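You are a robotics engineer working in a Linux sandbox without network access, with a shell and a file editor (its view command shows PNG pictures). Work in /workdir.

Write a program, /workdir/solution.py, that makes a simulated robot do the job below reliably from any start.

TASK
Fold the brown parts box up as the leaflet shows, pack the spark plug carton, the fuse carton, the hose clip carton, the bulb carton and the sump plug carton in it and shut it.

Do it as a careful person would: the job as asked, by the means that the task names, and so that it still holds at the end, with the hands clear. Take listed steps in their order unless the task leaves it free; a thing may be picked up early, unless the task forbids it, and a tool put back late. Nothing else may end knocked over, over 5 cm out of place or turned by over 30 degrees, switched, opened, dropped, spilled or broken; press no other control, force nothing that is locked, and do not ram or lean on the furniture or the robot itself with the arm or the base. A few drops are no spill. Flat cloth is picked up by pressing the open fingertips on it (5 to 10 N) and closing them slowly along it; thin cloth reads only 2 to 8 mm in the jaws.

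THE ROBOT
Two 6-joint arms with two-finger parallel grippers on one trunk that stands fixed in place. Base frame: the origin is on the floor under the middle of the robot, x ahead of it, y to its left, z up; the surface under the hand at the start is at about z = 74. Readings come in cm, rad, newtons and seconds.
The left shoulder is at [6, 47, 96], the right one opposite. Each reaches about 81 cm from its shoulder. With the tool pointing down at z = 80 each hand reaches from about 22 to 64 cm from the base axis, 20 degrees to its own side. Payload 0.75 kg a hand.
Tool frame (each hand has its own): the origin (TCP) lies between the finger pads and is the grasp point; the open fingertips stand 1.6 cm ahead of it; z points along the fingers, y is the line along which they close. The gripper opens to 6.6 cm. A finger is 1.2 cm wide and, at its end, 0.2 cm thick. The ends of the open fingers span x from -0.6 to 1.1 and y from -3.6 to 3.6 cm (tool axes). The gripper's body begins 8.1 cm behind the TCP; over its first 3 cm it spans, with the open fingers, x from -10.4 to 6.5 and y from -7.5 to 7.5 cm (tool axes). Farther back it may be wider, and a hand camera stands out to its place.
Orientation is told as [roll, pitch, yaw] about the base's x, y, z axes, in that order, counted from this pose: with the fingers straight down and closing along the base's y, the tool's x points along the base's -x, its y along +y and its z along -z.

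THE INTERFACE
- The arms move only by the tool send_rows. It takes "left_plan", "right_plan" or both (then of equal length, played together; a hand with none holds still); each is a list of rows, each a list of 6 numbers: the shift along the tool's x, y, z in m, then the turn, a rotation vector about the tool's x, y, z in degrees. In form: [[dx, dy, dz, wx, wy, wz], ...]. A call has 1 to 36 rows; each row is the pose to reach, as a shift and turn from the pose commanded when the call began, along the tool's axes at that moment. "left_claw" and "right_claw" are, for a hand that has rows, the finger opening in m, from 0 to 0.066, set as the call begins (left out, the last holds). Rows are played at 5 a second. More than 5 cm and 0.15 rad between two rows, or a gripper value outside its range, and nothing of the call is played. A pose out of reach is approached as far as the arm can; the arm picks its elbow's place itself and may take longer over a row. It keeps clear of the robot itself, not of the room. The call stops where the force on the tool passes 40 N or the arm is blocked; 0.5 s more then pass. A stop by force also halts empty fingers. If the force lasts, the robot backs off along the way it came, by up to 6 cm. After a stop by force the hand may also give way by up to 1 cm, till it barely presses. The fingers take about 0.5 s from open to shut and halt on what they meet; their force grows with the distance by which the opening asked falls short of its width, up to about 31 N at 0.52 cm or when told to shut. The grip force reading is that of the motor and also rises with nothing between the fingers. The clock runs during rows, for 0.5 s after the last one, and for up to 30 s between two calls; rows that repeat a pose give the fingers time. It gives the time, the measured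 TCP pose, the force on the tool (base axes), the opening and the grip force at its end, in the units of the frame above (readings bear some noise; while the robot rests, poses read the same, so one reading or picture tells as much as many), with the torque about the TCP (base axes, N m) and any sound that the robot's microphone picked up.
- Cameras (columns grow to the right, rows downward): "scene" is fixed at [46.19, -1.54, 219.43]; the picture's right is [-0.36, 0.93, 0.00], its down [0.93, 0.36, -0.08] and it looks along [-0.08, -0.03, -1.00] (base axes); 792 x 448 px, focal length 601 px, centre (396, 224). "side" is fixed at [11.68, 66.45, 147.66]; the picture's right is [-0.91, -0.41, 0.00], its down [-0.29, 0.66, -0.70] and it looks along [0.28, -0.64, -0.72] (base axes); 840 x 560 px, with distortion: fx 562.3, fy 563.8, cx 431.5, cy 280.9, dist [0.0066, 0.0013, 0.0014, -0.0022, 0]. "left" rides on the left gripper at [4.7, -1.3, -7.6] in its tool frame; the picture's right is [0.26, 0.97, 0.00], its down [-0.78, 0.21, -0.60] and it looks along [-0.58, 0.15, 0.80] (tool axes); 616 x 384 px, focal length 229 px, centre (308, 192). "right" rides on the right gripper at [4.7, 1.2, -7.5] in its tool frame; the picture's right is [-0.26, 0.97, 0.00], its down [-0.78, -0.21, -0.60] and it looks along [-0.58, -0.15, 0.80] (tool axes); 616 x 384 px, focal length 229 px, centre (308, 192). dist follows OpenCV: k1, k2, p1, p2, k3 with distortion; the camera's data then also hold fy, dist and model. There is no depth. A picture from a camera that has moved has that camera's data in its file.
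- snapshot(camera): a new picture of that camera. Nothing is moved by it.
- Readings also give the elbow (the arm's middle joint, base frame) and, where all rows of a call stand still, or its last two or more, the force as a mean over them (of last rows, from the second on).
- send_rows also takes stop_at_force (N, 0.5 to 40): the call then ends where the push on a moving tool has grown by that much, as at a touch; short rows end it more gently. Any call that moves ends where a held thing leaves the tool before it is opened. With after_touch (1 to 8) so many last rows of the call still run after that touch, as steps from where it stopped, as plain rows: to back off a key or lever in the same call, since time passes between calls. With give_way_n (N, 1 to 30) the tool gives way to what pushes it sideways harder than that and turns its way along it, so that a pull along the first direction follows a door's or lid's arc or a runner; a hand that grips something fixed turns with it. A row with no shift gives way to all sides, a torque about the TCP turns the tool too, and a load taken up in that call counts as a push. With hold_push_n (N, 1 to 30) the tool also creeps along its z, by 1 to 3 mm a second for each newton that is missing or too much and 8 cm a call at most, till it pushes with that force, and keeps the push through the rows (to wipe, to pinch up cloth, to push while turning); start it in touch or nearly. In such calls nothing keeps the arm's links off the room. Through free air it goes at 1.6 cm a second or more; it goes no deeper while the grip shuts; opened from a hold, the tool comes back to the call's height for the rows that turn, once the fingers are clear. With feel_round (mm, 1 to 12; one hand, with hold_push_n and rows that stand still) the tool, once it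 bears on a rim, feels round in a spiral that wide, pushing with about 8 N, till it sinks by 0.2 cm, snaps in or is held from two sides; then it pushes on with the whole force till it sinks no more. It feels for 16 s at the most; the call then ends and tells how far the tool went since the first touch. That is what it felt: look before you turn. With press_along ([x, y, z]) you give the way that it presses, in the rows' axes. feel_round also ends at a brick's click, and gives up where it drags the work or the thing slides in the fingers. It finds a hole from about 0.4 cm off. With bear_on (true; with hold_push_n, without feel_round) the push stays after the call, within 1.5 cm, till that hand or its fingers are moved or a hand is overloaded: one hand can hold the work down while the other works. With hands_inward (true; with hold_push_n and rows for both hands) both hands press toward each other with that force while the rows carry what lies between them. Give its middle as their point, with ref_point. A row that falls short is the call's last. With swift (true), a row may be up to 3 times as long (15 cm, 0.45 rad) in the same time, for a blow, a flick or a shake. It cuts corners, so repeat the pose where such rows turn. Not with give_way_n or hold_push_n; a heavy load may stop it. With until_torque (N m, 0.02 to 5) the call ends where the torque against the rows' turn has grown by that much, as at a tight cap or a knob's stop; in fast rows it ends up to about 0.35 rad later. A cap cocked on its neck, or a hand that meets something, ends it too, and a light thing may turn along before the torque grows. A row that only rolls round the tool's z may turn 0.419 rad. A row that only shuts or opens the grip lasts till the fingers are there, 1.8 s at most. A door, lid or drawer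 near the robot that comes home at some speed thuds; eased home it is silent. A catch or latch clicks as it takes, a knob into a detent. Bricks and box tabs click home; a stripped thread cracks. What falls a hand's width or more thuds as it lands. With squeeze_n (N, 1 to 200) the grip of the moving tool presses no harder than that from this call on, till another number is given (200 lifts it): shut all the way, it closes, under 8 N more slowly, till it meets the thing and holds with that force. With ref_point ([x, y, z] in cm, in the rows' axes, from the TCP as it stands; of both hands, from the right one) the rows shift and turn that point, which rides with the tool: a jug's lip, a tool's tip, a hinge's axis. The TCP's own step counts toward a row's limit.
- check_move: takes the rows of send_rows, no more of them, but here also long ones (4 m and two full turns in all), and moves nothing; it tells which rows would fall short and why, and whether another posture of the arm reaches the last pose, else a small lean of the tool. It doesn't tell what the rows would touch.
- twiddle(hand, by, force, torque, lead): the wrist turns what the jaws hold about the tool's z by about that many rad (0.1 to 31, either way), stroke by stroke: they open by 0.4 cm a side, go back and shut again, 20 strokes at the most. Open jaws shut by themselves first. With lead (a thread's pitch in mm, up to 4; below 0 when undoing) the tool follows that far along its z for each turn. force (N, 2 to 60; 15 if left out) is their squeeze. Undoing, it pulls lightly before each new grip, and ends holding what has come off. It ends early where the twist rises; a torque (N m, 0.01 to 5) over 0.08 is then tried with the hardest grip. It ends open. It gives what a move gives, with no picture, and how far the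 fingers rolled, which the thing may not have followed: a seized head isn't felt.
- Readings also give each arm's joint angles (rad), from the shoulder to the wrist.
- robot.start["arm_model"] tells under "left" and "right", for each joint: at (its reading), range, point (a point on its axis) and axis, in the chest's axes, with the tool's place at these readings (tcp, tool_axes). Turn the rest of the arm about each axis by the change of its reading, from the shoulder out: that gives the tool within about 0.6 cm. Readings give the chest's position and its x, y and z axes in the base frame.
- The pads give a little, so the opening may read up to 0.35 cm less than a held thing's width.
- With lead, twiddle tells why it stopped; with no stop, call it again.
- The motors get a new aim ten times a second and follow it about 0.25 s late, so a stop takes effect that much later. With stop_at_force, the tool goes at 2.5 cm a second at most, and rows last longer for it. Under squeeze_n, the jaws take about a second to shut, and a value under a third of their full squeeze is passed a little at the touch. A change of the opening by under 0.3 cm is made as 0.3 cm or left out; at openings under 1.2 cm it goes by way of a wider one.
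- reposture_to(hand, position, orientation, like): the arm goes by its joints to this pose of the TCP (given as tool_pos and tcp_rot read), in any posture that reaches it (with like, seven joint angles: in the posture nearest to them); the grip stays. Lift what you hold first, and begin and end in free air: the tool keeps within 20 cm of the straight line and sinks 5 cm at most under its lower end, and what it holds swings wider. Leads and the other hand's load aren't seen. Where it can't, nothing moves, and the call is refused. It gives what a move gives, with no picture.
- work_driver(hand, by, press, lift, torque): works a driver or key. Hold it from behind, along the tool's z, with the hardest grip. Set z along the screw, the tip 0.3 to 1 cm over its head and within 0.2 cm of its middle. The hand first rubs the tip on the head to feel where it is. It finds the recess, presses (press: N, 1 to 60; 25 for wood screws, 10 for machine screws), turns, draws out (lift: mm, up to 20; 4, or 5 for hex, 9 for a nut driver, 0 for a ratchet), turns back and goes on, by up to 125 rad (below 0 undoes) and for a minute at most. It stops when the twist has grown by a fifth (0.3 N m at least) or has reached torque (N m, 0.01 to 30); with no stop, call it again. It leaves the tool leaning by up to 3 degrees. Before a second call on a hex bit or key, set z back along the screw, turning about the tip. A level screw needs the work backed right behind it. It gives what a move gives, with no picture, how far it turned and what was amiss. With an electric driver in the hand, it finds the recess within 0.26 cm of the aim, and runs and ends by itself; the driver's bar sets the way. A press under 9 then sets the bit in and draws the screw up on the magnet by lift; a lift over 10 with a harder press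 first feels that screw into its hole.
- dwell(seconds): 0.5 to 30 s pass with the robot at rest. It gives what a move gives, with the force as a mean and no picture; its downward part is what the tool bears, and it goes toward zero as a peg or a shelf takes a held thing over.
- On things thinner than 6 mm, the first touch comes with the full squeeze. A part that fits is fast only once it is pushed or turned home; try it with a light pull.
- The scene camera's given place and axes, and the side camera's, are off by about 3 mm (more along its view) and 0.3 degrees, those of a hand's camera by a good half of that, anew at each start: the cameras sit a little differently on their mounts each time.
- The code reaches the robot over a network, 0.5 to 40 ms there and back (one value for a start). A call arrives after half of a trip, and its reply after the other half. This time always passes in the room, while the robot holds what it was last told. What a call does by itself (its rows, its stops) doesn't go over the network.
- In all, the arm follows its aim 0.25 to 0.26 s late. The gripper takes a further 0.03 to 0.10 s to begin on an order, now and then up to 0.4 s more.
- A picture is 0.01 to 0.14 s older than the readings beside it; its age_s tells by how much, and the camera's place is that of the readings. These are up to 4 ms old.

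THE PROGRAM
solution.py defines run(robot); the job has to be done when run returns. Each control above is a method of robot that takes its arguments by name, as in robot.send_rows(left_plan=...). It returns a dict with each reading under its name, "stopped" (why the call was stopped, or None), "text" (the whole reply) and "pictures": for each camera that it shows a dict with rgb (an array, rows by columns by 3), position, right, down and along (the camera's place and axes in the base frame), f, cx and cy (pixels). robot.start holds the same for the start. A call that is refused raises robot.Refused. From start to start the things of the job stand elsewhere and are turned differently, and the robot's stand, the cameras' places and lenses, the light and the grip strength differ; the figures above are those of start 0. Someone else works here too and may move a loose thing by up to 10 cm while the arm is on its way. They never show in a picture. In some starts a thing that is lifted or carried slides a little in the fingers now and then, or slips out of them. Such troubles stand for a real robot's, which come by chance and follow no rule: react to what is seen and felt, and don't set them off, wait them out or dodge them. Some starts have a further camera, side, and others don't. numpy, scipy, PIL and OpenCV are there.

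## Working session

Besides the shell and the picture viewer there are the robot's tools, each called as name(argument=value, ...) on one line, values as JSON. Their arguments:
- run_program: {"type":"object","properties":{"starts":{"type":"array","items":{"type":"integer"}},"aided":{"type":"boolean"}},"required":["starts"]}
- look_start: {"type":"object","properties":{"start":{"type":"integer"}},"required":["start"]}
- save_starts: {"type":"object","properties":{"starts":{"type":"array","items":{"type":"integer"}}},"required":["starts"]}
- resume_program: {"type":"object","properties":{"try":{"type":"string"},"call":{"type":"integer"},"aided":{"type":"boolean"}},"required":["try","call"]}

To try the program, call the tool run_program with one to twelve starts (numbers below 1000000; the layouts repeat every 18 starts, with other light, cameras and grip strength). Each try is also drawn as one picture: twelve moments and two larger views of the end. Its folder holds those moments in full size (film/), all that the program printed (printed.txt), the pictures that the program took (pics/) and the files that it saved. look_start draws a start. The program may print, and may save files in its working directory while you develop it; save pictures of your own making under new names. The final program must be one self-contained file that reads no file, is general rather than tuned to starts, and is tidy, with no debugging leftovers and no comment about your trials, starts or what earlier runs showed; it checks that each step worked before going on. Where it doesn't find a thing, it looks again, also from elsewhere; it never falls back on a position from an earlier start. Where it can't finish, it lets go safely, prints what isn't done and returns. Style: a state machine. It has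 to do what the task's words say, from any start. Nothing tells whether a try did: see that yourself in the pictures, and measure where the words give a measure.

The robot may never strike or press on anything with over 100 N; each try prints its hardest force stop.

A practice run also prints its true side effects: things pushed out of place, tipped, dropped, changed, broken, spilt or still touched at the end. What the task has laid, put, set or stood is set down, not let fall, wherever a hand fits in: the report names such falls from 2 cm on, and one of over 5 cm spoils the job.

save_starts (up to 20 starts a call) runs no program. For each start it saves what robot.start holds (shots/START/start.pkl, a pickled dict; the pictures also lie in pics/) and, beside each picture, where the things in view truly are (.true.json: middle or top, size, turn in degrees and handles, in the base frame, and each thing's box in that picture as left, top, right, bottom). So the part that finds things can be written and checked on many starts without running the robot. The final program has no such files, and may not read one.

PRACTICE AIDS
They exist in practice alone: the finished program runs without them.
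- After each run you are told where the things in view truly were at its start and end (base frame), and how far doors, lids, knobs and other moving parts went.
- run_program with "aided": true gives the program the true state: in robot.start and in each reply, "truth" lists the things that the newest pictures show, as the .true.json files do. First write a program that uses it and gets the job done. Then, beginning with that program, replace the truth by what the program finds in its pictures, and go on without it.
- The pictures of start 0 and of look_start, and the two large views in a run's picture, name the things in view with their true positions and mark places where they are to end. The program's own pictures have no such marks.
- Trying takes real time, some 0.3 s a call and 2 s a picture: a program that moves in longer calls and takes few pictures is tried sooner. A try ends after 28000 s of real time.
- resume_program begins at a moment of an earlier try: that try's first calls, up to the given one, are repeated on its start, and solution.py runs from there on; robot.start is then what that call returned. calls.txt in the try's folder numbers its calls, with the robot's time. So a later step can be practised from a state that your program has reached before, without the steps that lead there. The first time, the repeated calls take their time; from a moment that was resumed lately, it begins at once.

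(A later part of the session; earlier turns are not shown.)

run_program(starts=[19,31,35,29,33], aided=true)

```text
start 19: the program ran to its end; ended at 341 s after 243 calls; force stops 0; side effects: kit box is still touched; picture: runs/073_start19/film.png
truly, at the start (base frame, cm): brown parts box middle [36.6, 5.7, 74.1], turned 161.0 degrees; spark plug carton middle [25.6, 29.8, 75.1], turned -7.0 degrees; brown parts box inside top [36.6, 5.5, 74.3], turned 161.0 degrees; fuse carton middle [59.8, 26.0, 75.0], turned 2.0 degrees; hose clip carton middle [41.5, 34.2, 75.2], turned -71.0 degrees; bulb carton middle [38.1, -35.9, 75.1], turned 110.0 degrees; sump plug carton middle [46.0, -34.4, 75.1], turned -59.0 degrees; brown parts box inner wall middle [41.9, 20.8, 74.1], turned to -0.0 degrees (shut 90.0, open 0.0); brown parts box wall top middle [41.0, 18.0, 74.1], turned to -0.0 degrees (shut 90.0, open 0.0); brown parts box front wall middle [40.0, 15.2, 74.1], turned to -0.0 degrees (shut 90.0, open 0.0); brown parts box back wall middle [33.3, -3.8, 74.1], turned to -0.0 degrees (shut 90.0, open 0.0); brown parts box lid middle [30.1, -12.8, 74.1], turned to -0.0 degrees (shut 90.0, open 0.0); brown parts box right front ear middle [27.9, 19.4, 74.1], turned to -0.0 degrees (shut 90.0, open 0.0); brown parts box left front ear middle [52.0, 10.9, 74.1], turned to -0.0 degrees (shut 90.0, open 0.0); brown parts box left back ear middle [45.4, -8.0, 74.1], turned to 0.0 degrees (shut 90.0, open 0.0); brown parts box left lid wing middle [41.0, -17.0, 74.1], turned to 0.0 degrees (shut 90.0, open 0.0)
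truly, at the end (base frame, cm): brown parts box middle [39.5, 3.1, 74.1], turned 178.0 degrees; spark plug carton middle [30.1, 39.9, 75.1], turned 179.0 degrees; brown parts box inside top [39.5, 2.9, 74.3], turned 178.0 degrees; fuse carton middle [58.0, 31.7, 75.0], turned -1.0 degrees; hose clip carton middle [47.8, 33.9, 75.2], turned -72.0 degrees; bulb carton middle [37.6, -44.1, 75.1], turned 0.0 degrees; sump plug carton middle [47.6, -36.0, 75.1], turned 90.0 degrees; brown parts box back wall middle [39.2, -7.0, 74.1], turned to 0.1 degrees (shut 90.0, open 0.0); brown parts box inner wall middle [39.9, 19.0, 75.5], turned to 0.2 degrees (shut 90.0, open 0.0); brown parts box wall top middle [39.8, 16.1, 75.0], turned to -0.0 degrees (shut 90.0, open 0.0); brown parts box front wall middle [39.8, 13.1, 74.6], turned to 8.8 degrees (shut 90.0, open 0.0); brown parts box left side middle [52.3, 2.7, 74.2], turned to 0.1 degrees (shut 90.0, open 0.0); brown parts box right side middle [26.7, 3.4, 74.2], turned to 0.1 degrees (shut 90.0, open 0.0); brown parts box left back ear middle [52.0, -7.3, 74.2], turned to 0.1 degrees (shut 90.0, open 0.0); brown parts box right back ear middle [26.5, -6.6, 74.2], turned to 0.1 degrees (shut 90.0, open 0.0); brown parts box lid middle [39.0, -16.6, 74.2], turned to -0.1 degrees (shut 90.0, open 0.0)
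truly, parts that move: brown parts box inner wall turns from 90 (shut) to 0 (open) degrees: -0 at the start, -0.4 to 9.4 on the way, 0.2 at the end; brown parts box wall top turns from 90 (shut) to 0 (open) degrees: -0 at the start, -0.4 to 10.2 on the way, -0 at the end; brown parts box front wall turns from 90 (shut) to 0 (open) degrees: -0 at the start, -0 to 30.2 on the way, 8.8 at the end; brown parts box back wall turns from 90 (shut) to 0 (open) degrees: -0 at the start, -0.1 to 0.1 on the way, 0.1 at the end; brown parts box lid turns from 90 (shut) to 0 (open) degrees: -0 at the start, -0.1 to 0.1 on the way, -0.1 at the end; brown parts box right front ear turns from 90 (shut) to 0 (open) degrees: -0 at the start, -0 to 0.1 on the way, 0.1 at the end; brown parts box left front ear turns from 90 (shut) to 0 (open) degrees: -0 at the start, -0 to 0.1 on the way, 0.1 at the end; brown parts box left back ear turns from 90 (shut) to 0 (open) degrees: 0 at the start, 0 to 0.1 on the way, 0.1 at the end

start 31: the program ran to its end; ended at 316 s after 231 calls; force stops 0; side effects: kit box is still touched; picture: runs/073_start31/film.png
truly, at the start (base frame, cm): brown parts box middle [41.0, -6.7, 74.1], turned 158.0 degrees; spark plug carton middle [63.8, 8.3, 75.1], turned -98.0 degrees; brown parts box inside top [41.0, -6.9, 74.3], turned 158.0 degrees; fuse carton middle [45.0, 23.2, 75.0], turned 165.0 degrees; hose clip carton middle [21.8, 28.9, 75.2], turned -90.0 degrees; bulb carton middle [42.5, -44.6, 75.1], turned 72.0 degrees; sump plug carton middle [25.9, -45.2, 75.1], turned -138.0 degrees; brown parts box right front ear middle [32.9, 7.3, 74.1], turned to -0.0 degrees (shut 90.0, open 0.0); brown parts box lid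 middle [33.7, -24.9, 74.1], turned to -0.0 degrees (shut 90.0, open 0.0); brown parts box left lid wing middle [44.5, -29.6, 74.1], turned to 0.0 degrees (shut 90.0, open 0.0); brown parts box lid flap middle [30.4, -33.4, 74.1], turned to 0.0 degrees (shut 90.0, open 0.0); brown parts box back wall middle [37.3, -16.1, 74.1], turned to -0.0 degrees (shut 90.0, open 0.0); brown parts box left back ear middle [49.2, -20.8, 74.1], turned to 0.0 degrees (shut 90.0, open 0.0); brown parts box wall top middle [45.9, 5.4, 74.1], turned to -0.0 degrees (shut 90.0, open 0.0); brown parts box right side middle [29.1, -2.0, 74.1], turned to 0.0 degrees (shut 90.0, open 0.0); brown parts box front wall middle [44.8, 2.6, 74.1], turned to -0.0 degrees (shut 90.0, open 0.0)
truly, at the end (base frame, cm): brown parts box middle [41.3, 3.5, 74.1], turned 178.0 degrees; spark plug carton middle [63.7, 14.0, 75.1], turned -109.0 degrees; brown parts box inside top [41.3, 3.4, 74.3], turned 178.0 degrees; fuse carton middle [50.1, 32.1, 75.0], turned 161.0 degrees; hose clip carton middle [30.0, 42.0, 75.2], turned 1.0 degrees; bulb carton middle [42.5, -44.6, 75.1], turned 72.0 degrees; sump plug carton middle [25.9, -45.2, 75.1], turned -138.0 degrees; brown parts box back wall middle [40.9, -6.5, 74.1], turned to 0.1 degrees (shut 90.0, open 0.0); brown parts box inner wall middle [41.9, 19.4, 75.4], turned to 0.2 degrees (shut 90.0, open 0.0); brown parts box wall top middle [41.7, 16.5, 75.0], turned to -0.0 degrees (shut 90.0, open 0.0); brown parts box front wall middle [41.6, 13.6, 74.5], turned to 8.5 degrees (shut 90.0, open 0.0); brown parts box left side middle [54.1, 3.1, 74.2], turned to 0.1 degrees (shut 90.0, open 0.0); brown parts box right side middle [28.5, 4.0, 74.2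], turned to 0.2 degrees (shut 90.0, open 0.0); brown parts box left back ear middle [53.7, -6.9, 74.2], turned to 0.1 degrees (shut 90.0, open 0.0); brown parts box right back ear middle [28.2, -6.0, 74.2], turned to 0.1 degrees (shut 90.0, open 0.0); brown parts box lid middle [40.6, -16.1, 74.2], turned to -0.1 degrees (shut 90.0, open 0.0)
truly, parts that move: brown parts box right front ear turns from 90 (shut) to 0 (open) degrees: -0 at the start, -0 to -0 on the way, 0 at the end; brown parts box lid turns from 90 (shut) to 0 (open) degrees: -0 at the start, -0.1 to -0 on the way, -0.1 at the end; brown parts box left lid wing turns from 90 (shut) to 0 (open) degrees: 0 at the start, 0 to 0.2 on the way, 0.2 at the end; brown parts box lid flap turns from 90 (shut) to 0 (open) degrees: 0 at the start, 0 to 0.2 on the way, 0.2 at the end; brown parts box back wall turns from 90 (shut) to 0 (open) degrees: -0 at the start, -0 to 0.1 on the way, 0.1 at the end; brown parts box left back ear turns from 90 (shut) to 0 (open) degrees: 0 at the start, 0 to 0.1 on the way, 0.1 at the end; brown parts box wall top turns from 90 (shut) to 0 (open) degrees: -0 at the start, -0.1 to 10 on the way, -0 at the end; brown parts box right side turns from 90 (shut) to 0 (open) degrees: 0 at the start, 0 to 0.2 on the way, 0.2 at the end

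start 35: the program ran to its end; ended at 210 s after 153 calls; force stops 0; side effects: kit box is still touched; picture: runs/073_start35/film.png
truly, at the start (base frame, cm): brown parts box middle [40.2, -10.6, 74.1], turned -15.0 degrees; spark plug carton middle [26.4, 24.5, 75.1], turned -52.0 degrees; brown parts box inside top [40.2, -10.5, 74.3], turned -15.0 degrees; fuse carton middle [37.0, 37.9, 75.0], turned -91.0 degrees; hose clip carton middle [50.4, 33.4, 75.2], turned 43.0 degrees; bulb carton middle [24.9, -32.1, 75.1], turned 50.0 degrees; sump plug carton middle [47.7, -42.2, 75.1], turned 120.0 degrees; brown parts box front wall middle [37.5, -20.3, 74.1], turned to -0.0 degrees (shut 90.0, open 0.0); brown parts box left lid wing middle [34.2, 11.7, 74.1], turned to 0.0 degrees (shut 90.0, open 0.0); brown parts box wall top middle [36.7, -23.2, 74.1], turned to -0.0 degrees (shut 90.0, open 0.0); brown parts box inner wall middle [35.9, -26.0, 74.1], turned to -0.0 degrees (shut 90.0, open 0.0); brown parts box left back ear middle [30.5, 2.4, 74.1], turned to 0.0 degrees (shut 90.0, open 0.0); brown parts box left front ear middle [25.2, -16.8, 74.1], turned to -0.0 degrees (shut 90.0, open 0.0); brown parts box lid middle [45.4, 8.3, 74.1], turned to 0.0 degrees (shut 90.0, open 0.0); brown parts box right front ear middle [49.9, -23.7, 74.1], turned to -0.0 degrees (shut 90.0, open 0.0); brown parts box left side middle [27.8, -7.2, 74.1], turned to 0.0 degrees (shut 90.0, open 0.0)
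truly, at the end (base frame, cm): brown parts box middle [41.0, -3.9, 74.1], turned -2.0 degrees; spark plug carton middle [44.0, 41.5, 75.1], turned -90.0 degrees; brown parts box inside top [41.0, -3.7, 74.3], turned -2.0 degrees; fuse carton middle [37.0, 37.9, 75.0], turned -91.0 degrees; hose clip carton middle [50.4, 33.4, 75.2], turned 43.0 degrees; bulb carton middle [24.9, -32.1, 75.1], turned 50.0 degrees; sump plug carton middle [47.7, -42.2, 75.1], turned 120.0 degrees; brown parts box back wall middle [41.3, 6.2, 74.1], turned to 0.1 degrees (shut 90.0, open 0.0); brown parts box inner wall middle [40.4, -19.7, 75.5], turned to 0.2 degrees (shut 90.0, open 0.0); brown parts box wall top middle [40.5, -16.8, 75.0], turned to -0.0 degrees (shut 90.0, open 0.0); brown parts box front wall middle [40.6, -13.9, 74.6], turned to 9.0 degrees (shut 90.0, open 0.0); brown parts box right side middle [53.8, -4.3, 74.2], turned to 0.1 degrees (shut 90.0, open 0.0); brown parts box left side middle [28.2, -3.4, 74.2], turned to 0.1 degrees (shut 90.0, open 0.0); brown parts box right back ear middle [54.1, 5.7, 74.2], turned to 0.1 degrees (shut 90.0, open 0.0); brown parts box left back ear middle [28.5, 6.6, 74.2], turned to 0.1 degrees (shut 90.0, open 0.0); brown parts box lid middle [41.7, 15.8, 74.2], turned to -0.1 degrees (shut 90.0, open 0.0)
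truly, parts that move: brown parts box front wall turns from 90 (shut) to 0 (open) degrees: -0 at the start, -0 to 30.8 on the way, 9 at the end; brown parts box left lid wing turns from 90 (shut) to 0 (open) degrees: 0 at the start, 0 to 0.3 on the way, 0.3 at the end; brown parts box wall top turns from 90 (shut) to 0 (open) degrees: -0 at the start, -0.2 to 10.2 on the way, -0 at the end; brown parts box inner wall turns from 90 (shut) to 0 (open) degrees: -0 at the start, -0.2 to 9.5 on the way, 0.2 at the end; brown parts box left back ear turns from 90 (shut) to 0 (open) degrees: 0 at the start, 0 to 0.1 on the way, 0.1 at the end; brown parts box left front ear turns from 90 (shut) to 0 (open) degrees: -0 at the start, -0 to -0 on the way, 0 at the end; brown parts box lid turns from 90 (shut) to 0 (open) degrees: 0 at the start, -0.1 to 0 on the way, -0.1 at the end; brown parts box right front ear turns from 90 (shut) to 0 (open) degrees: -0 at the start, -0 to -0 on the way, 0 at the end

start 29: the program ran to its end; ended at 312 s after 231 calls; force stops 0; side effects: kit box is still touched; picture: runs/073_start29/film.png
truly, at the start (base frame, cm): brown parts box middle [45.1, 1.1, 74.1], turned 159.0 degrees; spark plug carton middle [42.7, 37.9, 75.1], turned -79.0 degrees; brown parts box inside top [45.1, 0.9, 74.3], turned 159.0 degrees; fuse carton middle [59.9, 24.8, 75.0], turned -13.0 degrees; hose clip carton middle [41.3, 27.8, 75.2], turned 66.0 degrees; bulb carton middle [30.1, -39.8, 75.1], turned -54.0 degrees; sump plug carton middle [51.5, -33.4, 75.1], turned -175.0 degrees; brown parts box right front ear middle [36.7, 15.0, 74.1], turned to -0.0 degrees (shut 90.0, open 0.0); brown parts box wall top middle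 [49.8, 13.3, 74.1], turned to -0.0 degrees (shut 90.0, open 0.0); brown parts box front wall middle [48.7, 10.5, 74.1], turned to -0.0 degrees (shut 90.0, open 0.0); brown parts box right side middle [33.2, 5.6, 74.1], turned to 0.0 degrees (shut 90.0, open 0.0); brown parts box inner wall middle [50.8, 16.0, 74.1], turned to -0.0 degrees (shut 90.0, open 0.0); brown parts box right lid wing middle [27.1, -13.4, 74.1], turned to 0.0 degrees (shut 90.0, open 0.0); brown parts box lid middle [38.2, -17.3, 74.1], turned to 0.0 degrees (shut 90.0, open 0.0); brown parts box right back ear middle [29.6, -3.8, 74.1], turned to 0.0 degrees (shut 90.0, open 0.0); brown parts box back wall middle [41.6, -8.3, 74.1], turned to -0.0 degrees (shut 90.0, open 0.0)
truly, at the end (base frame, cm): brown parts box middle [40.8, 3.3, 74.1], turned -180.0 degrees; spark plug carton middle [42.3, 39.8, 75.1], turned 0.0 degrees; brown parts box inside top [40.8, 3.1, 74.3], turned -180.0 degrees; fuse carton middle [58.3, 31.6, 75.0], turned -15.0 degrees; hose clip carton middle [48.1, 31.8, 75.2], turned 91.0 degrees; sump plug carton middle [52.2, -36.2, 75.1], turned -175.0 degrees; brown parts box back wall middle [40.8, -6.8, 74.2], turned to 0.1 degrees (shut 90.0, open 0.0); brown parts box inner wall middle [40.7, 19.2, 75.4], turned to 0.2 degrees (shut 90.0, open 0.0); brown parts box wall top middle [40.7, 16.3, 75.0], turned to -0.1 degrees (shut 90.0, open 0.0); brown parts box front wall middle [40.7, 13.4, 74.5], turned to 8.4 degrees (shut 90.0, open 0.0); brown parts box left side middle [53.6, 3.4, 74.2], turned to 0.1 degrees (shut 90.0, open 0.0); brown parts box right side middle [28.0, 3.2, 74.2], turned to 0.2 degrees (shut 90.0, open 0.0); brown parts box left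 back ear middle [53.6, -6.6, 74.2], turned to 0.1 degrees (shut 90.0, open 0.0); brown parts box right back ear middle [28.0, -6.8, 74.2], turned to 0.1 degrees (shut 90.0, open 0.0); brown parts box lid middle [40.9, -16.3, 74.2], turned to -0.1 degrees (shut 90.0, open 0.0); brown parts box left front ear middle [53.5, 13.4, 74.2], turned to 0.1 degrees (shut 90.0, open 0.0)
truly, parts that move: brown parts box right front ear turns from 90 (shut) to 0 (open) degrees: -0 at the start, -0 to 0.1 on the way, 0 at the end; brown parts box wall top turns from 90 (shut) to 0 (open) degrees: -0 at the start, -0.3 to 10 on the way, -0.1 at the end; brown parts box front wall turns from 90 (shut) to 0 (open) degrees: -0 at the start, -0 to 29.9 on the way, 8.4 at the end; brown parts box right side turns from 90 (shut) to 0 (open) degrees: 0 at the start, 0 to 0.2 on the way, 0.2 at the end; brown parts box inner wall turns from 90 (shut) to 0 (open) degrees: -0 at the start, -0.1 to 9.3 on the way, 0.2 at the end; brown parts box right lid wing turns from 90 (shut) to 0 (open) degrees: 0 at the start, 0 to 0.4 on the way, 0.4 at the end; brown parts box lid turns from 90 (shut) to 0 (open) degrees: 0 at the start, -0.1 to 0.1 on the way, -0.1 at the end; brown parts box right back ear turns from 90 (shut) to 0 (open) degrees: 0 at the start, 0 to 0.1 on the way, 0.1 at the end

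start 33: the program ran to its end; ended at 283 s after 202 calls; force stops 0; side effects: kit box is still touched; picture: runs/073_start33/film.png
truly, at the start (base frame, cm): brown parts box middle [44.2, 5.6, 74.1], turned 171.0 degrees; spark plug carton middle [38.7, 34.1, 75.1], turned -120.0 degrees; brown parts box inside top [44.2, 5.4, 74.3], turned 171.0 degrees; fuse carton middle [25.4, 27.9, 75.0], turned 162.0 degrees; hose clip carton middle [45.3, 48.1, 75.2], turned 133.0 degrees; bulb carton middle [25.6, -28.0, 75.1], turned 14.0 degrees; sump plug carton middle [58.5, -28.8, 75.1], turned 2.0 degrees; brown parts box right back ear middle [30.0, -2.3, 74.1], turned to 0.0 degrees (shut 90.0, open 0.0); brown parts box back wall middle [42.6, -4.3, 74.1], turned to -0.0 degrees (shut 90.0, open 0.0); brown parts box right lid wing middle [29.5, -12.2, 74.1], turned to 0.0 degrees (shut 90.0, open 0.0); brown parts box lid middle [41.1, -13.8, 74.1], turned to 0.0 degrees (shut 90.0, open 0.0); brown parts box right side middle [31.6, 7.6, 74.1], turned to 0.0 degrees (shut 90.0, open 0.0); brown parts box inner wall middle [46.8, 21.4, 74.1], turned to -0.0 degrees (shut 90.0, open 0.0); brown parts box wall top middle [46.3, 18.5, 74.1], turned to -0.0 degrees (shut 90.0, open 0.0); brown parts box lid flap middle [39.7, -22.8, 74.1], turned to 0.0 degrees (shut 90.0, open 0.0); brown parts box front wall middle [45.8, 15.6, 74.1], turned to -0.0 degrees (shut 90.0, open 0.0)
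truly, at the end (base frame, cm): brown parts box middle [40.3, 3.1, 74.1], turned -179.0 degrees; spark plug carton middle [39.3, 40.2, 75.1], turned -179.0 degrees; brown parts box inside top [40.3, 3.0, 74.3], turned -179.0 degrees; fuse carton middle [27.2, 41.7, 75.0], turned -13.0 degrees; hose clip carton middle [45.3, 48.1, 75.2], turned 133.0 degrees; bulb carton middle [27.3, -43.9, 75.1], turned 12.0 degrees; sump plug carton middle [58.5, -28.8, 75.1], turned 2.0 degrees; brown parts box back wall middle [40.4, -6.9, 74.1], turned to 0.1 degrees (shut 90.0, open 0.0); brown parts box inner wall middle [40.1, 19.0, 75.4], turned to 0.2 degrees (shut 90.0, open 0.0); brown parts box wall top middle [40.2, 16.1, 75.0], turned to -0.1 degrees (shut 90.0, open 0.0); brown parts box front wall middle [40.2, 13.2, 74.5], turned to 8.4 degrees (shut 90.0, open 0.0); brown parts box left side middle [53.1, 3.3, 74.2], turned to 0.1 degrees (shut 90.0, open 0.0); brown parts box right side middle [27.5, 3.0, 74.2], turned to 0.1 degrees (shut 90.0, open 0.0); brown parts box left back ear middle [53.2, -6.7, 74.2], turned to 0.1 degrees (shut 90.0, open 0.0); brown parts box right back ear middle [27.6, -7.0, 74.2], turned to 0.1 degrees (shut 90.0, open 0.0); brown parts box lid middle [40.5, -16.5, 74.2], turned to -0.1 degrees (shut 90.0, open 0.0)
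truly, parts that move: brown parts box right back ear turns from 90 (shut) to 0 (open) degrees: 0 at the start, 0 to 0.1 on the way, 0.1 at the end; brown parts box back wall turns from 90 (shut) to 0 (open) degrees: -0 at the start, -0 to 0.1 on the way, 0.1 at the end; brown parts box right lid wing turns from 90 (shut) to 0 (open) degrees: 0 at the start, 0 to 0.2 on the way, 0.2 at the end; brown parts box lid turns from 90 (shut) to 0 (open) degrees: 0 at the start, -0.1 to 0 on the way, -0.1 at the end; brown parts box right side turns from 90 (shut) to 0 (open) degrees: 0 at the start, 0 to 0.1 on the way, 0.1 at the end; brown parts box inner wall turns from 90 (shut) to 0 (open) degrees: -0 at the start, -0.2 to 10 on the way, 0.2 at the end; brown parts box wall top turns from 90 (shut) to 0 (open) degrees: -0 at the start, -0.2 to 11.1 on the way, -0.1 at the end; brown parts box lid flap turns from 90 (shut) to 0 (open) degrees: 0 at the start, 0 to 0.2 on the way, 0.2 at the end
```

```bash
cd /workdir/runs; for d in 073_*; do echo == $d; grep "^[ABCF] \|Error\|Trouble" $d/out.txt | sed 's/ t [0-9.]* folds//; s/edge \[[^]]*\] tip \[[^]]*\] tip-edge//' | cut -c1-90; done
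```

```text
== 073_start19
A push [ 0.1 -0.   0. ]  [0.06 0.03] F [-11.06   9.2 ]
A lift5 [3.3 2.3 2. ]  [0.09 0.04] F [-8.95 -2.2 ]
A lift18 [ 9.7 10.1  9.3]  [0.05 0.04] F [-8.43 -0.2 ]
A eased [ 0.4 -0.4 -0.4]  [1.48 3.81] F [-0.19 -1.5 ]
A rest [ 0.4 -0.4 -0.3]  [-0.88  1.2 ] F [ 1.54 -0.8 ]
B push [ 0.4 -0.3 -0.3]  [0.06 0.  ] F [-12.16  10.1 ]
B lift5 [3.1 1.8 1.4]  [0.1  0.03] F [-9.42 -1.9 ]
B lift18 [ 8.7 10.2  9.4]  [0.05 0.02] F [-9.85  0.1 ]
B eased [ 0.5 -0.1  0.1]  [1.3  3.53] F [-0.2 -0.8]
B rest [ 0.4 -0.1  0.1]  [-0.89  1.04] F [ 1.13 -1.4 ]
C push [ 0.4 -0.1  0.1]  [0.01 0.05] F [-10.95  11.7 ]
C lift5 [3.1 1.8 1.4]  [ 0.02 -0.02] F [-9.73 -2.4 ]
C twisted [3.6 2.2 1.8]  [-0.1  -0.15] F [-10.76   1.8 ]
C lift18 [11.4  8.   7.2]  [-0.11 -0.14] F [-5.76 -2.  ]
C eased [11.5  8.1  7.2]  [-0.1  -0.15] F [-0.81 -1.7 ]
C rest [0.9 1.3 1.4]  [-1.13  0.35] F [ 2.09 -1.3 ]
F push [0.9 1.3 1.3]  [ 0.1  -0.31] F [-12.08  10.  ]
F lift5 [4.7 3.5 3. ]  [ 0.12 -0.34] F [-8.85 -0.5 ]
F twisted [4.3 3.8 3.3]  [ 0.05 -0.47] F [-9.92  1.1 ]
F lift18 [13.6  8.2  7.2]  [-0.02 -0.49] F [-4.43 -3.1 ]
F lift36 [30.2  9.3  8.2]  [-0.08 -0.51] F [-4.42 -0.5 ]
F rest [ 8.8 -0.   0.2]  [-1.17  4.85] F [ 1.35 -0.5 ]
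== 073_start29
A push [ 0.  -0.1  0.1]  [ 0.15 -0.16] F [-12.09  13.5 ]
A lift5 [2.8 1.5 1.1]  [ 0.24 -0.18] F [-9.6 -2.1]
A lift18 [ 9.2 10.   9.3]  [ 0.17 -0.19] F [-9.71  0.7 ]
A eased [ 0.5 -0.3 -0.1]  [1.25 3.35] F [ 0. -1.]
A rest [ 0.5 -0.3 -0.1]  [-0.72  0.86] F [ 1.3 -1.5]
B push [ 0.5 -0.3 -0.1]  [ 0.11 -0.22] F [-11.89  14.  ]
B lift5 [3.  1.2 0.9]  [ 0.25 -0.21] F [-8.4 -1.7]
B lift18 [9.4 8.5 7.7]  [ 0.18 -0.24] F [-7.7  0.9]
B eased [10.2  8.6  7.8]  [ 0.13 -0.25] F [-1.7 -1.7]
B rest [1.  1.3 1.4]  [-0.99  0.32] F [ 1.69 -2.  ]
C push [0.9 1.3 1.4]  [-0.76 -0.61] F [-12.08   7.2 ]
C lift5 [4.2 2.5 2. ]  [ 0.23 -0.57] F [-7.11 -1.4 ]
C twisted [4.6 3.3 2.8]  [ 0.29 -0.75] F [-8.9  0.8]
C lift18 [13.1  7.6  6.6]  [ 0.2  -0.74] F [-3.51 -2.4 ]
C eased [12.9  7.7  6.8]  [ 0.14 -0.73] F [-0.7 -2.9]
C rest [0.9 1.3 1.3]  [-1.17  0.17] F [ 1.09 -2.1 ]
F push [0.8 1.3 1.3]  [ 0.27 -0.55] F [-12.09   8.2 ]
F lift5 [5.1 3.4 2.9]  [ 0.3  -0.54] F [-7.11 -1.6 ]
F twisted [4.9 3.8 3.3]  [ 0.27 -0.76] F [-9.7  0.8]
F lift18 [13.7  7.6  6.6]  [ 0.16 -0.76] F [-2.11 -3.1 ]
F lift36 [29.9  9.2  8.1]  [ 0.1  -0.69] F [-3.5 -2.3]
F rest [ 8.4 -0.1  0.2]  [-1.18  4.66] F [ 1.7 -0.8]
== 073_start31
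A push [ 0.  -0.   0.1]  [ 0.18 -0.23] F [-10.38   9.8 ]
A lift5 [2.8 1.6 1.3]  [ 0.17 -0.2 ] F [-10.1  -1.4]
A lift18 [9.  9.4 8.6]  [ 0.12 -0.22] F [-7.88  0.  ]
A eased [0.4 0.1 0.2]  [1.1  3.18] F [-0.58 -1.3 ]
A rest [0.4 0.1 0.2]  [-1.2  0.6] F [ 1.24 -2.7 ]
B push [0.4 0.1 0.2]  [ 0.08 -0.33] F [-11.96  14.4 ]
B lift5 [2.9 1.  0.6]  [ 0.19 -0.33] F [-10.14  -2.  ]
B lift18 [8.  9.5 8.8]  [ 0.13 -0.35] F [-9.51 -0.5 ]
B eased [8.8 9.4 8.7]  [ 0.1  -0.38] F [-2.76 -0.9 ]
B rest [1.  1.3 1.4]  [-0.71  0.13] F [ 0.89 -1.3 ]
C push [0.9 1.3 1.4]  [ 0.01 -0.63] F [-11.01  13.  ]
C lift5 [4.3 2.8 2.4]  [ 0.21 -0.59] F [-8.01 -2.3 ]
C twisted [4.5 3.2 2.7]  [ 0.26 -0.83] F [-8.5  0.9]
C lift18 [12.3  7.7  6.8]  [ 0.12 -0.89] F [-4.96 -2.3 ]
C eased [12.3  7.8  7.1]  [ 0.06 -0.69] F [-1.01 -3.3 ]
C rest [0.9 1.3 1.4]  [-1.23  0.16] F [ 1.12 -0.9 ]
F push [0.9 1.3 1.3]  [ 0.22 -0.58] F [-11.09   9.5 ]
F lift5 [4.2 3.1 2.6]  [ 0.24 -0.58] F [-8.65 -1.4 ]
F twisted [4.2 3.4 3. ]  [ 0.25 -0.82] F [-10.22   0.7 ]
F lift18 [13.4  8.   7. ]  [ 0.12 -0.86] F [-4.1 -2.9]
F lift36 [29.6 10.   8.9]  [ 0.09 -0.81] F [-4.45  0.3 ]
F rest [ 8.5 -0.   0.2]  [-1.07  4.7 ] F [ 1.84 -0.5 ]
== 073_start33
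A push [ 0.  -0.1  0.1]  [-0.21  0.04] F [-13.91  16.1 ]
A lift5 [2.7 1.8 1.5]  [0.08 0.03] F [-9.4 -2.4]
A lift18 [ 9.1 10.7  9.9]  [0.05 0.  ] F [-9.39 -0.6 ]
A eased [ 0.7 -0.2 -0.2]  [1.21 3.65] F [-0.89 -0.5 ]
A rest [ 0.7 -0.2 -0.2]  [-0.82  1.01] F [ 1.71 -1.1 ]
B push [ 0.6 -0.2 -0.2]  [-0.5  -0.08] F [-16.12  16.5 ]
B lift5 [3.  1.3 1. ]  [ 0.08 -0.05] F [-11.29  -1.4 ]
B lift18 [ 8.5 10.5  9.8]  [-0.01 -0.12] F [-8.49  0.6 ]
B eased [10.3  9.6  8.9]  [ 0.01 -0.1 ] F [-2.81 -1.1 ]
B rest [0.9 1.3 1.3]  [-0.8   0.75] F [ 1.61 -1.2 ]
C push [0.9 1.3 1.3]  [-0.79 -0.35] F [-17.33  21.6 ]
C lift5 [3.7 3.1 2.6]  [ 0.05 -0.32] F [-9.3 -2.1]
C twisted [3.8 3.2 2.7]  [-0.01 -0.51] F [-10.7   1.8]
C lift18 [11.8  8.3  7.4]  [-0.03 -0.54] F [-5.3 -2.6]
C eased [12.7  8.6  7.7]  [-0.07 -0.49] F [-0.79 -2.7 ]
C rest [0.9 1.3 1.3]  [-1.21  0.37] F [ 1.21 -1.5 ]
F push [0.8 1.3 1.3]  [ 0.02 -0.38] F [-11.51  10.2 ]
F lift5 [3.8 2.9 2.4]  [ 0.08 -0.39] F [-9.7 -2.3]
F twisted [4.  3.6 3.1]  [-0.02 -0.52] F [-11.8   2.1]
F lift18 [13.   8.7  7.7]  [-0.04 -0.53] F [-4.49 -2.  ]
F lift36 [29.9 11.1 10. ]  [-0.1  -0.54] F [-4.9  0. ]
F rest [ 8.4 -0.1  0.2]  [-1.02  4.93] F [ 1.41 -0.6 ]
== 073_start35
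A push [ 0.1 -0.1  0.1]  [-0.52 -0.12] F [-16.8  18.4]
A lift5 [3.  1.8 1.5]  [ 0.07 -0.13] F [-9.16 -2.  ]
A lift18 [ 8.6 10.2  9.5]  [ 0.07 -0.14] F [-8.77  0.2 ]
A eased [0.7 0.2 0.3]  [1.23 3.44] F [ 0.54 -0.7 ]
A rest [0.7 0.2 0.3]  [-0.78  0.67] F [ 0.56 -1.3 ]
B push [0.7 0.2 0.3]  [ 0.08 -0.35] F [-9.71  5.8 ]
B lift5 [4.2 2.7 2.3]  [ 0.1  -0.37] F [-8.58 -1.2 ]
B lift18 [11.3 10.2  9.3]  [ 0.06 -0.37] F [-7.55 -0.2 ]
B eased [ 0.5 -0.2 -0.2]  [0.89 3.61] F [-0.32 -1.4 ]
B rest [ 0.5 -0.2 -0.2]  [-1.1  0.9] F [ 0.45 -2.1 ]
C push [ 0.5 -0.2 -0.2]  [-0.41 -0.16] F [-14.62  16.2 ]
C lift5 [3.4 2.  1.6]  [-0.   -0.18] F [-9.21 -1.6 ]
C twisted [3.3 2.2 1.8]  [-0.08 -0.29] F [-10.02   1.8 ]
C lift18 [10.7  7.8  7. ]  [-0.1  -0.31] F [-5.92 -1.1 ]
C eased [11.1  7.9  7. ]  [-0.13 -0.32] F [-2.53 -2.7 ]
C rest [1.  1.4 1.4]  [-1.15  0.35] F [ 2.44 -2.8 ]
F push [1.  1.3 1.4]  [-0.43 -0.55] F [-13.29  14.8 ]
F lift5 [4.4 3.  2.6]  [ 0.07 -0.55] F [-8.48 -1.2 ]
F twisted [4.  3.5 3. ]  [-0.01 -0.67] F [-10.59   2.  ]
F lift18 [12.7  8.3  7.3]  [-0.04 -0.72] F [-4.11 -3.3 ]
F lift36 [30.8  9.5  8.4]  [-0.09 -0.73] F [-2.55 -1.6 ]
F rest [ 9.  -0.   0.2]  [-1.24  4.52] F [ 1.24 -0.8 ]
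```

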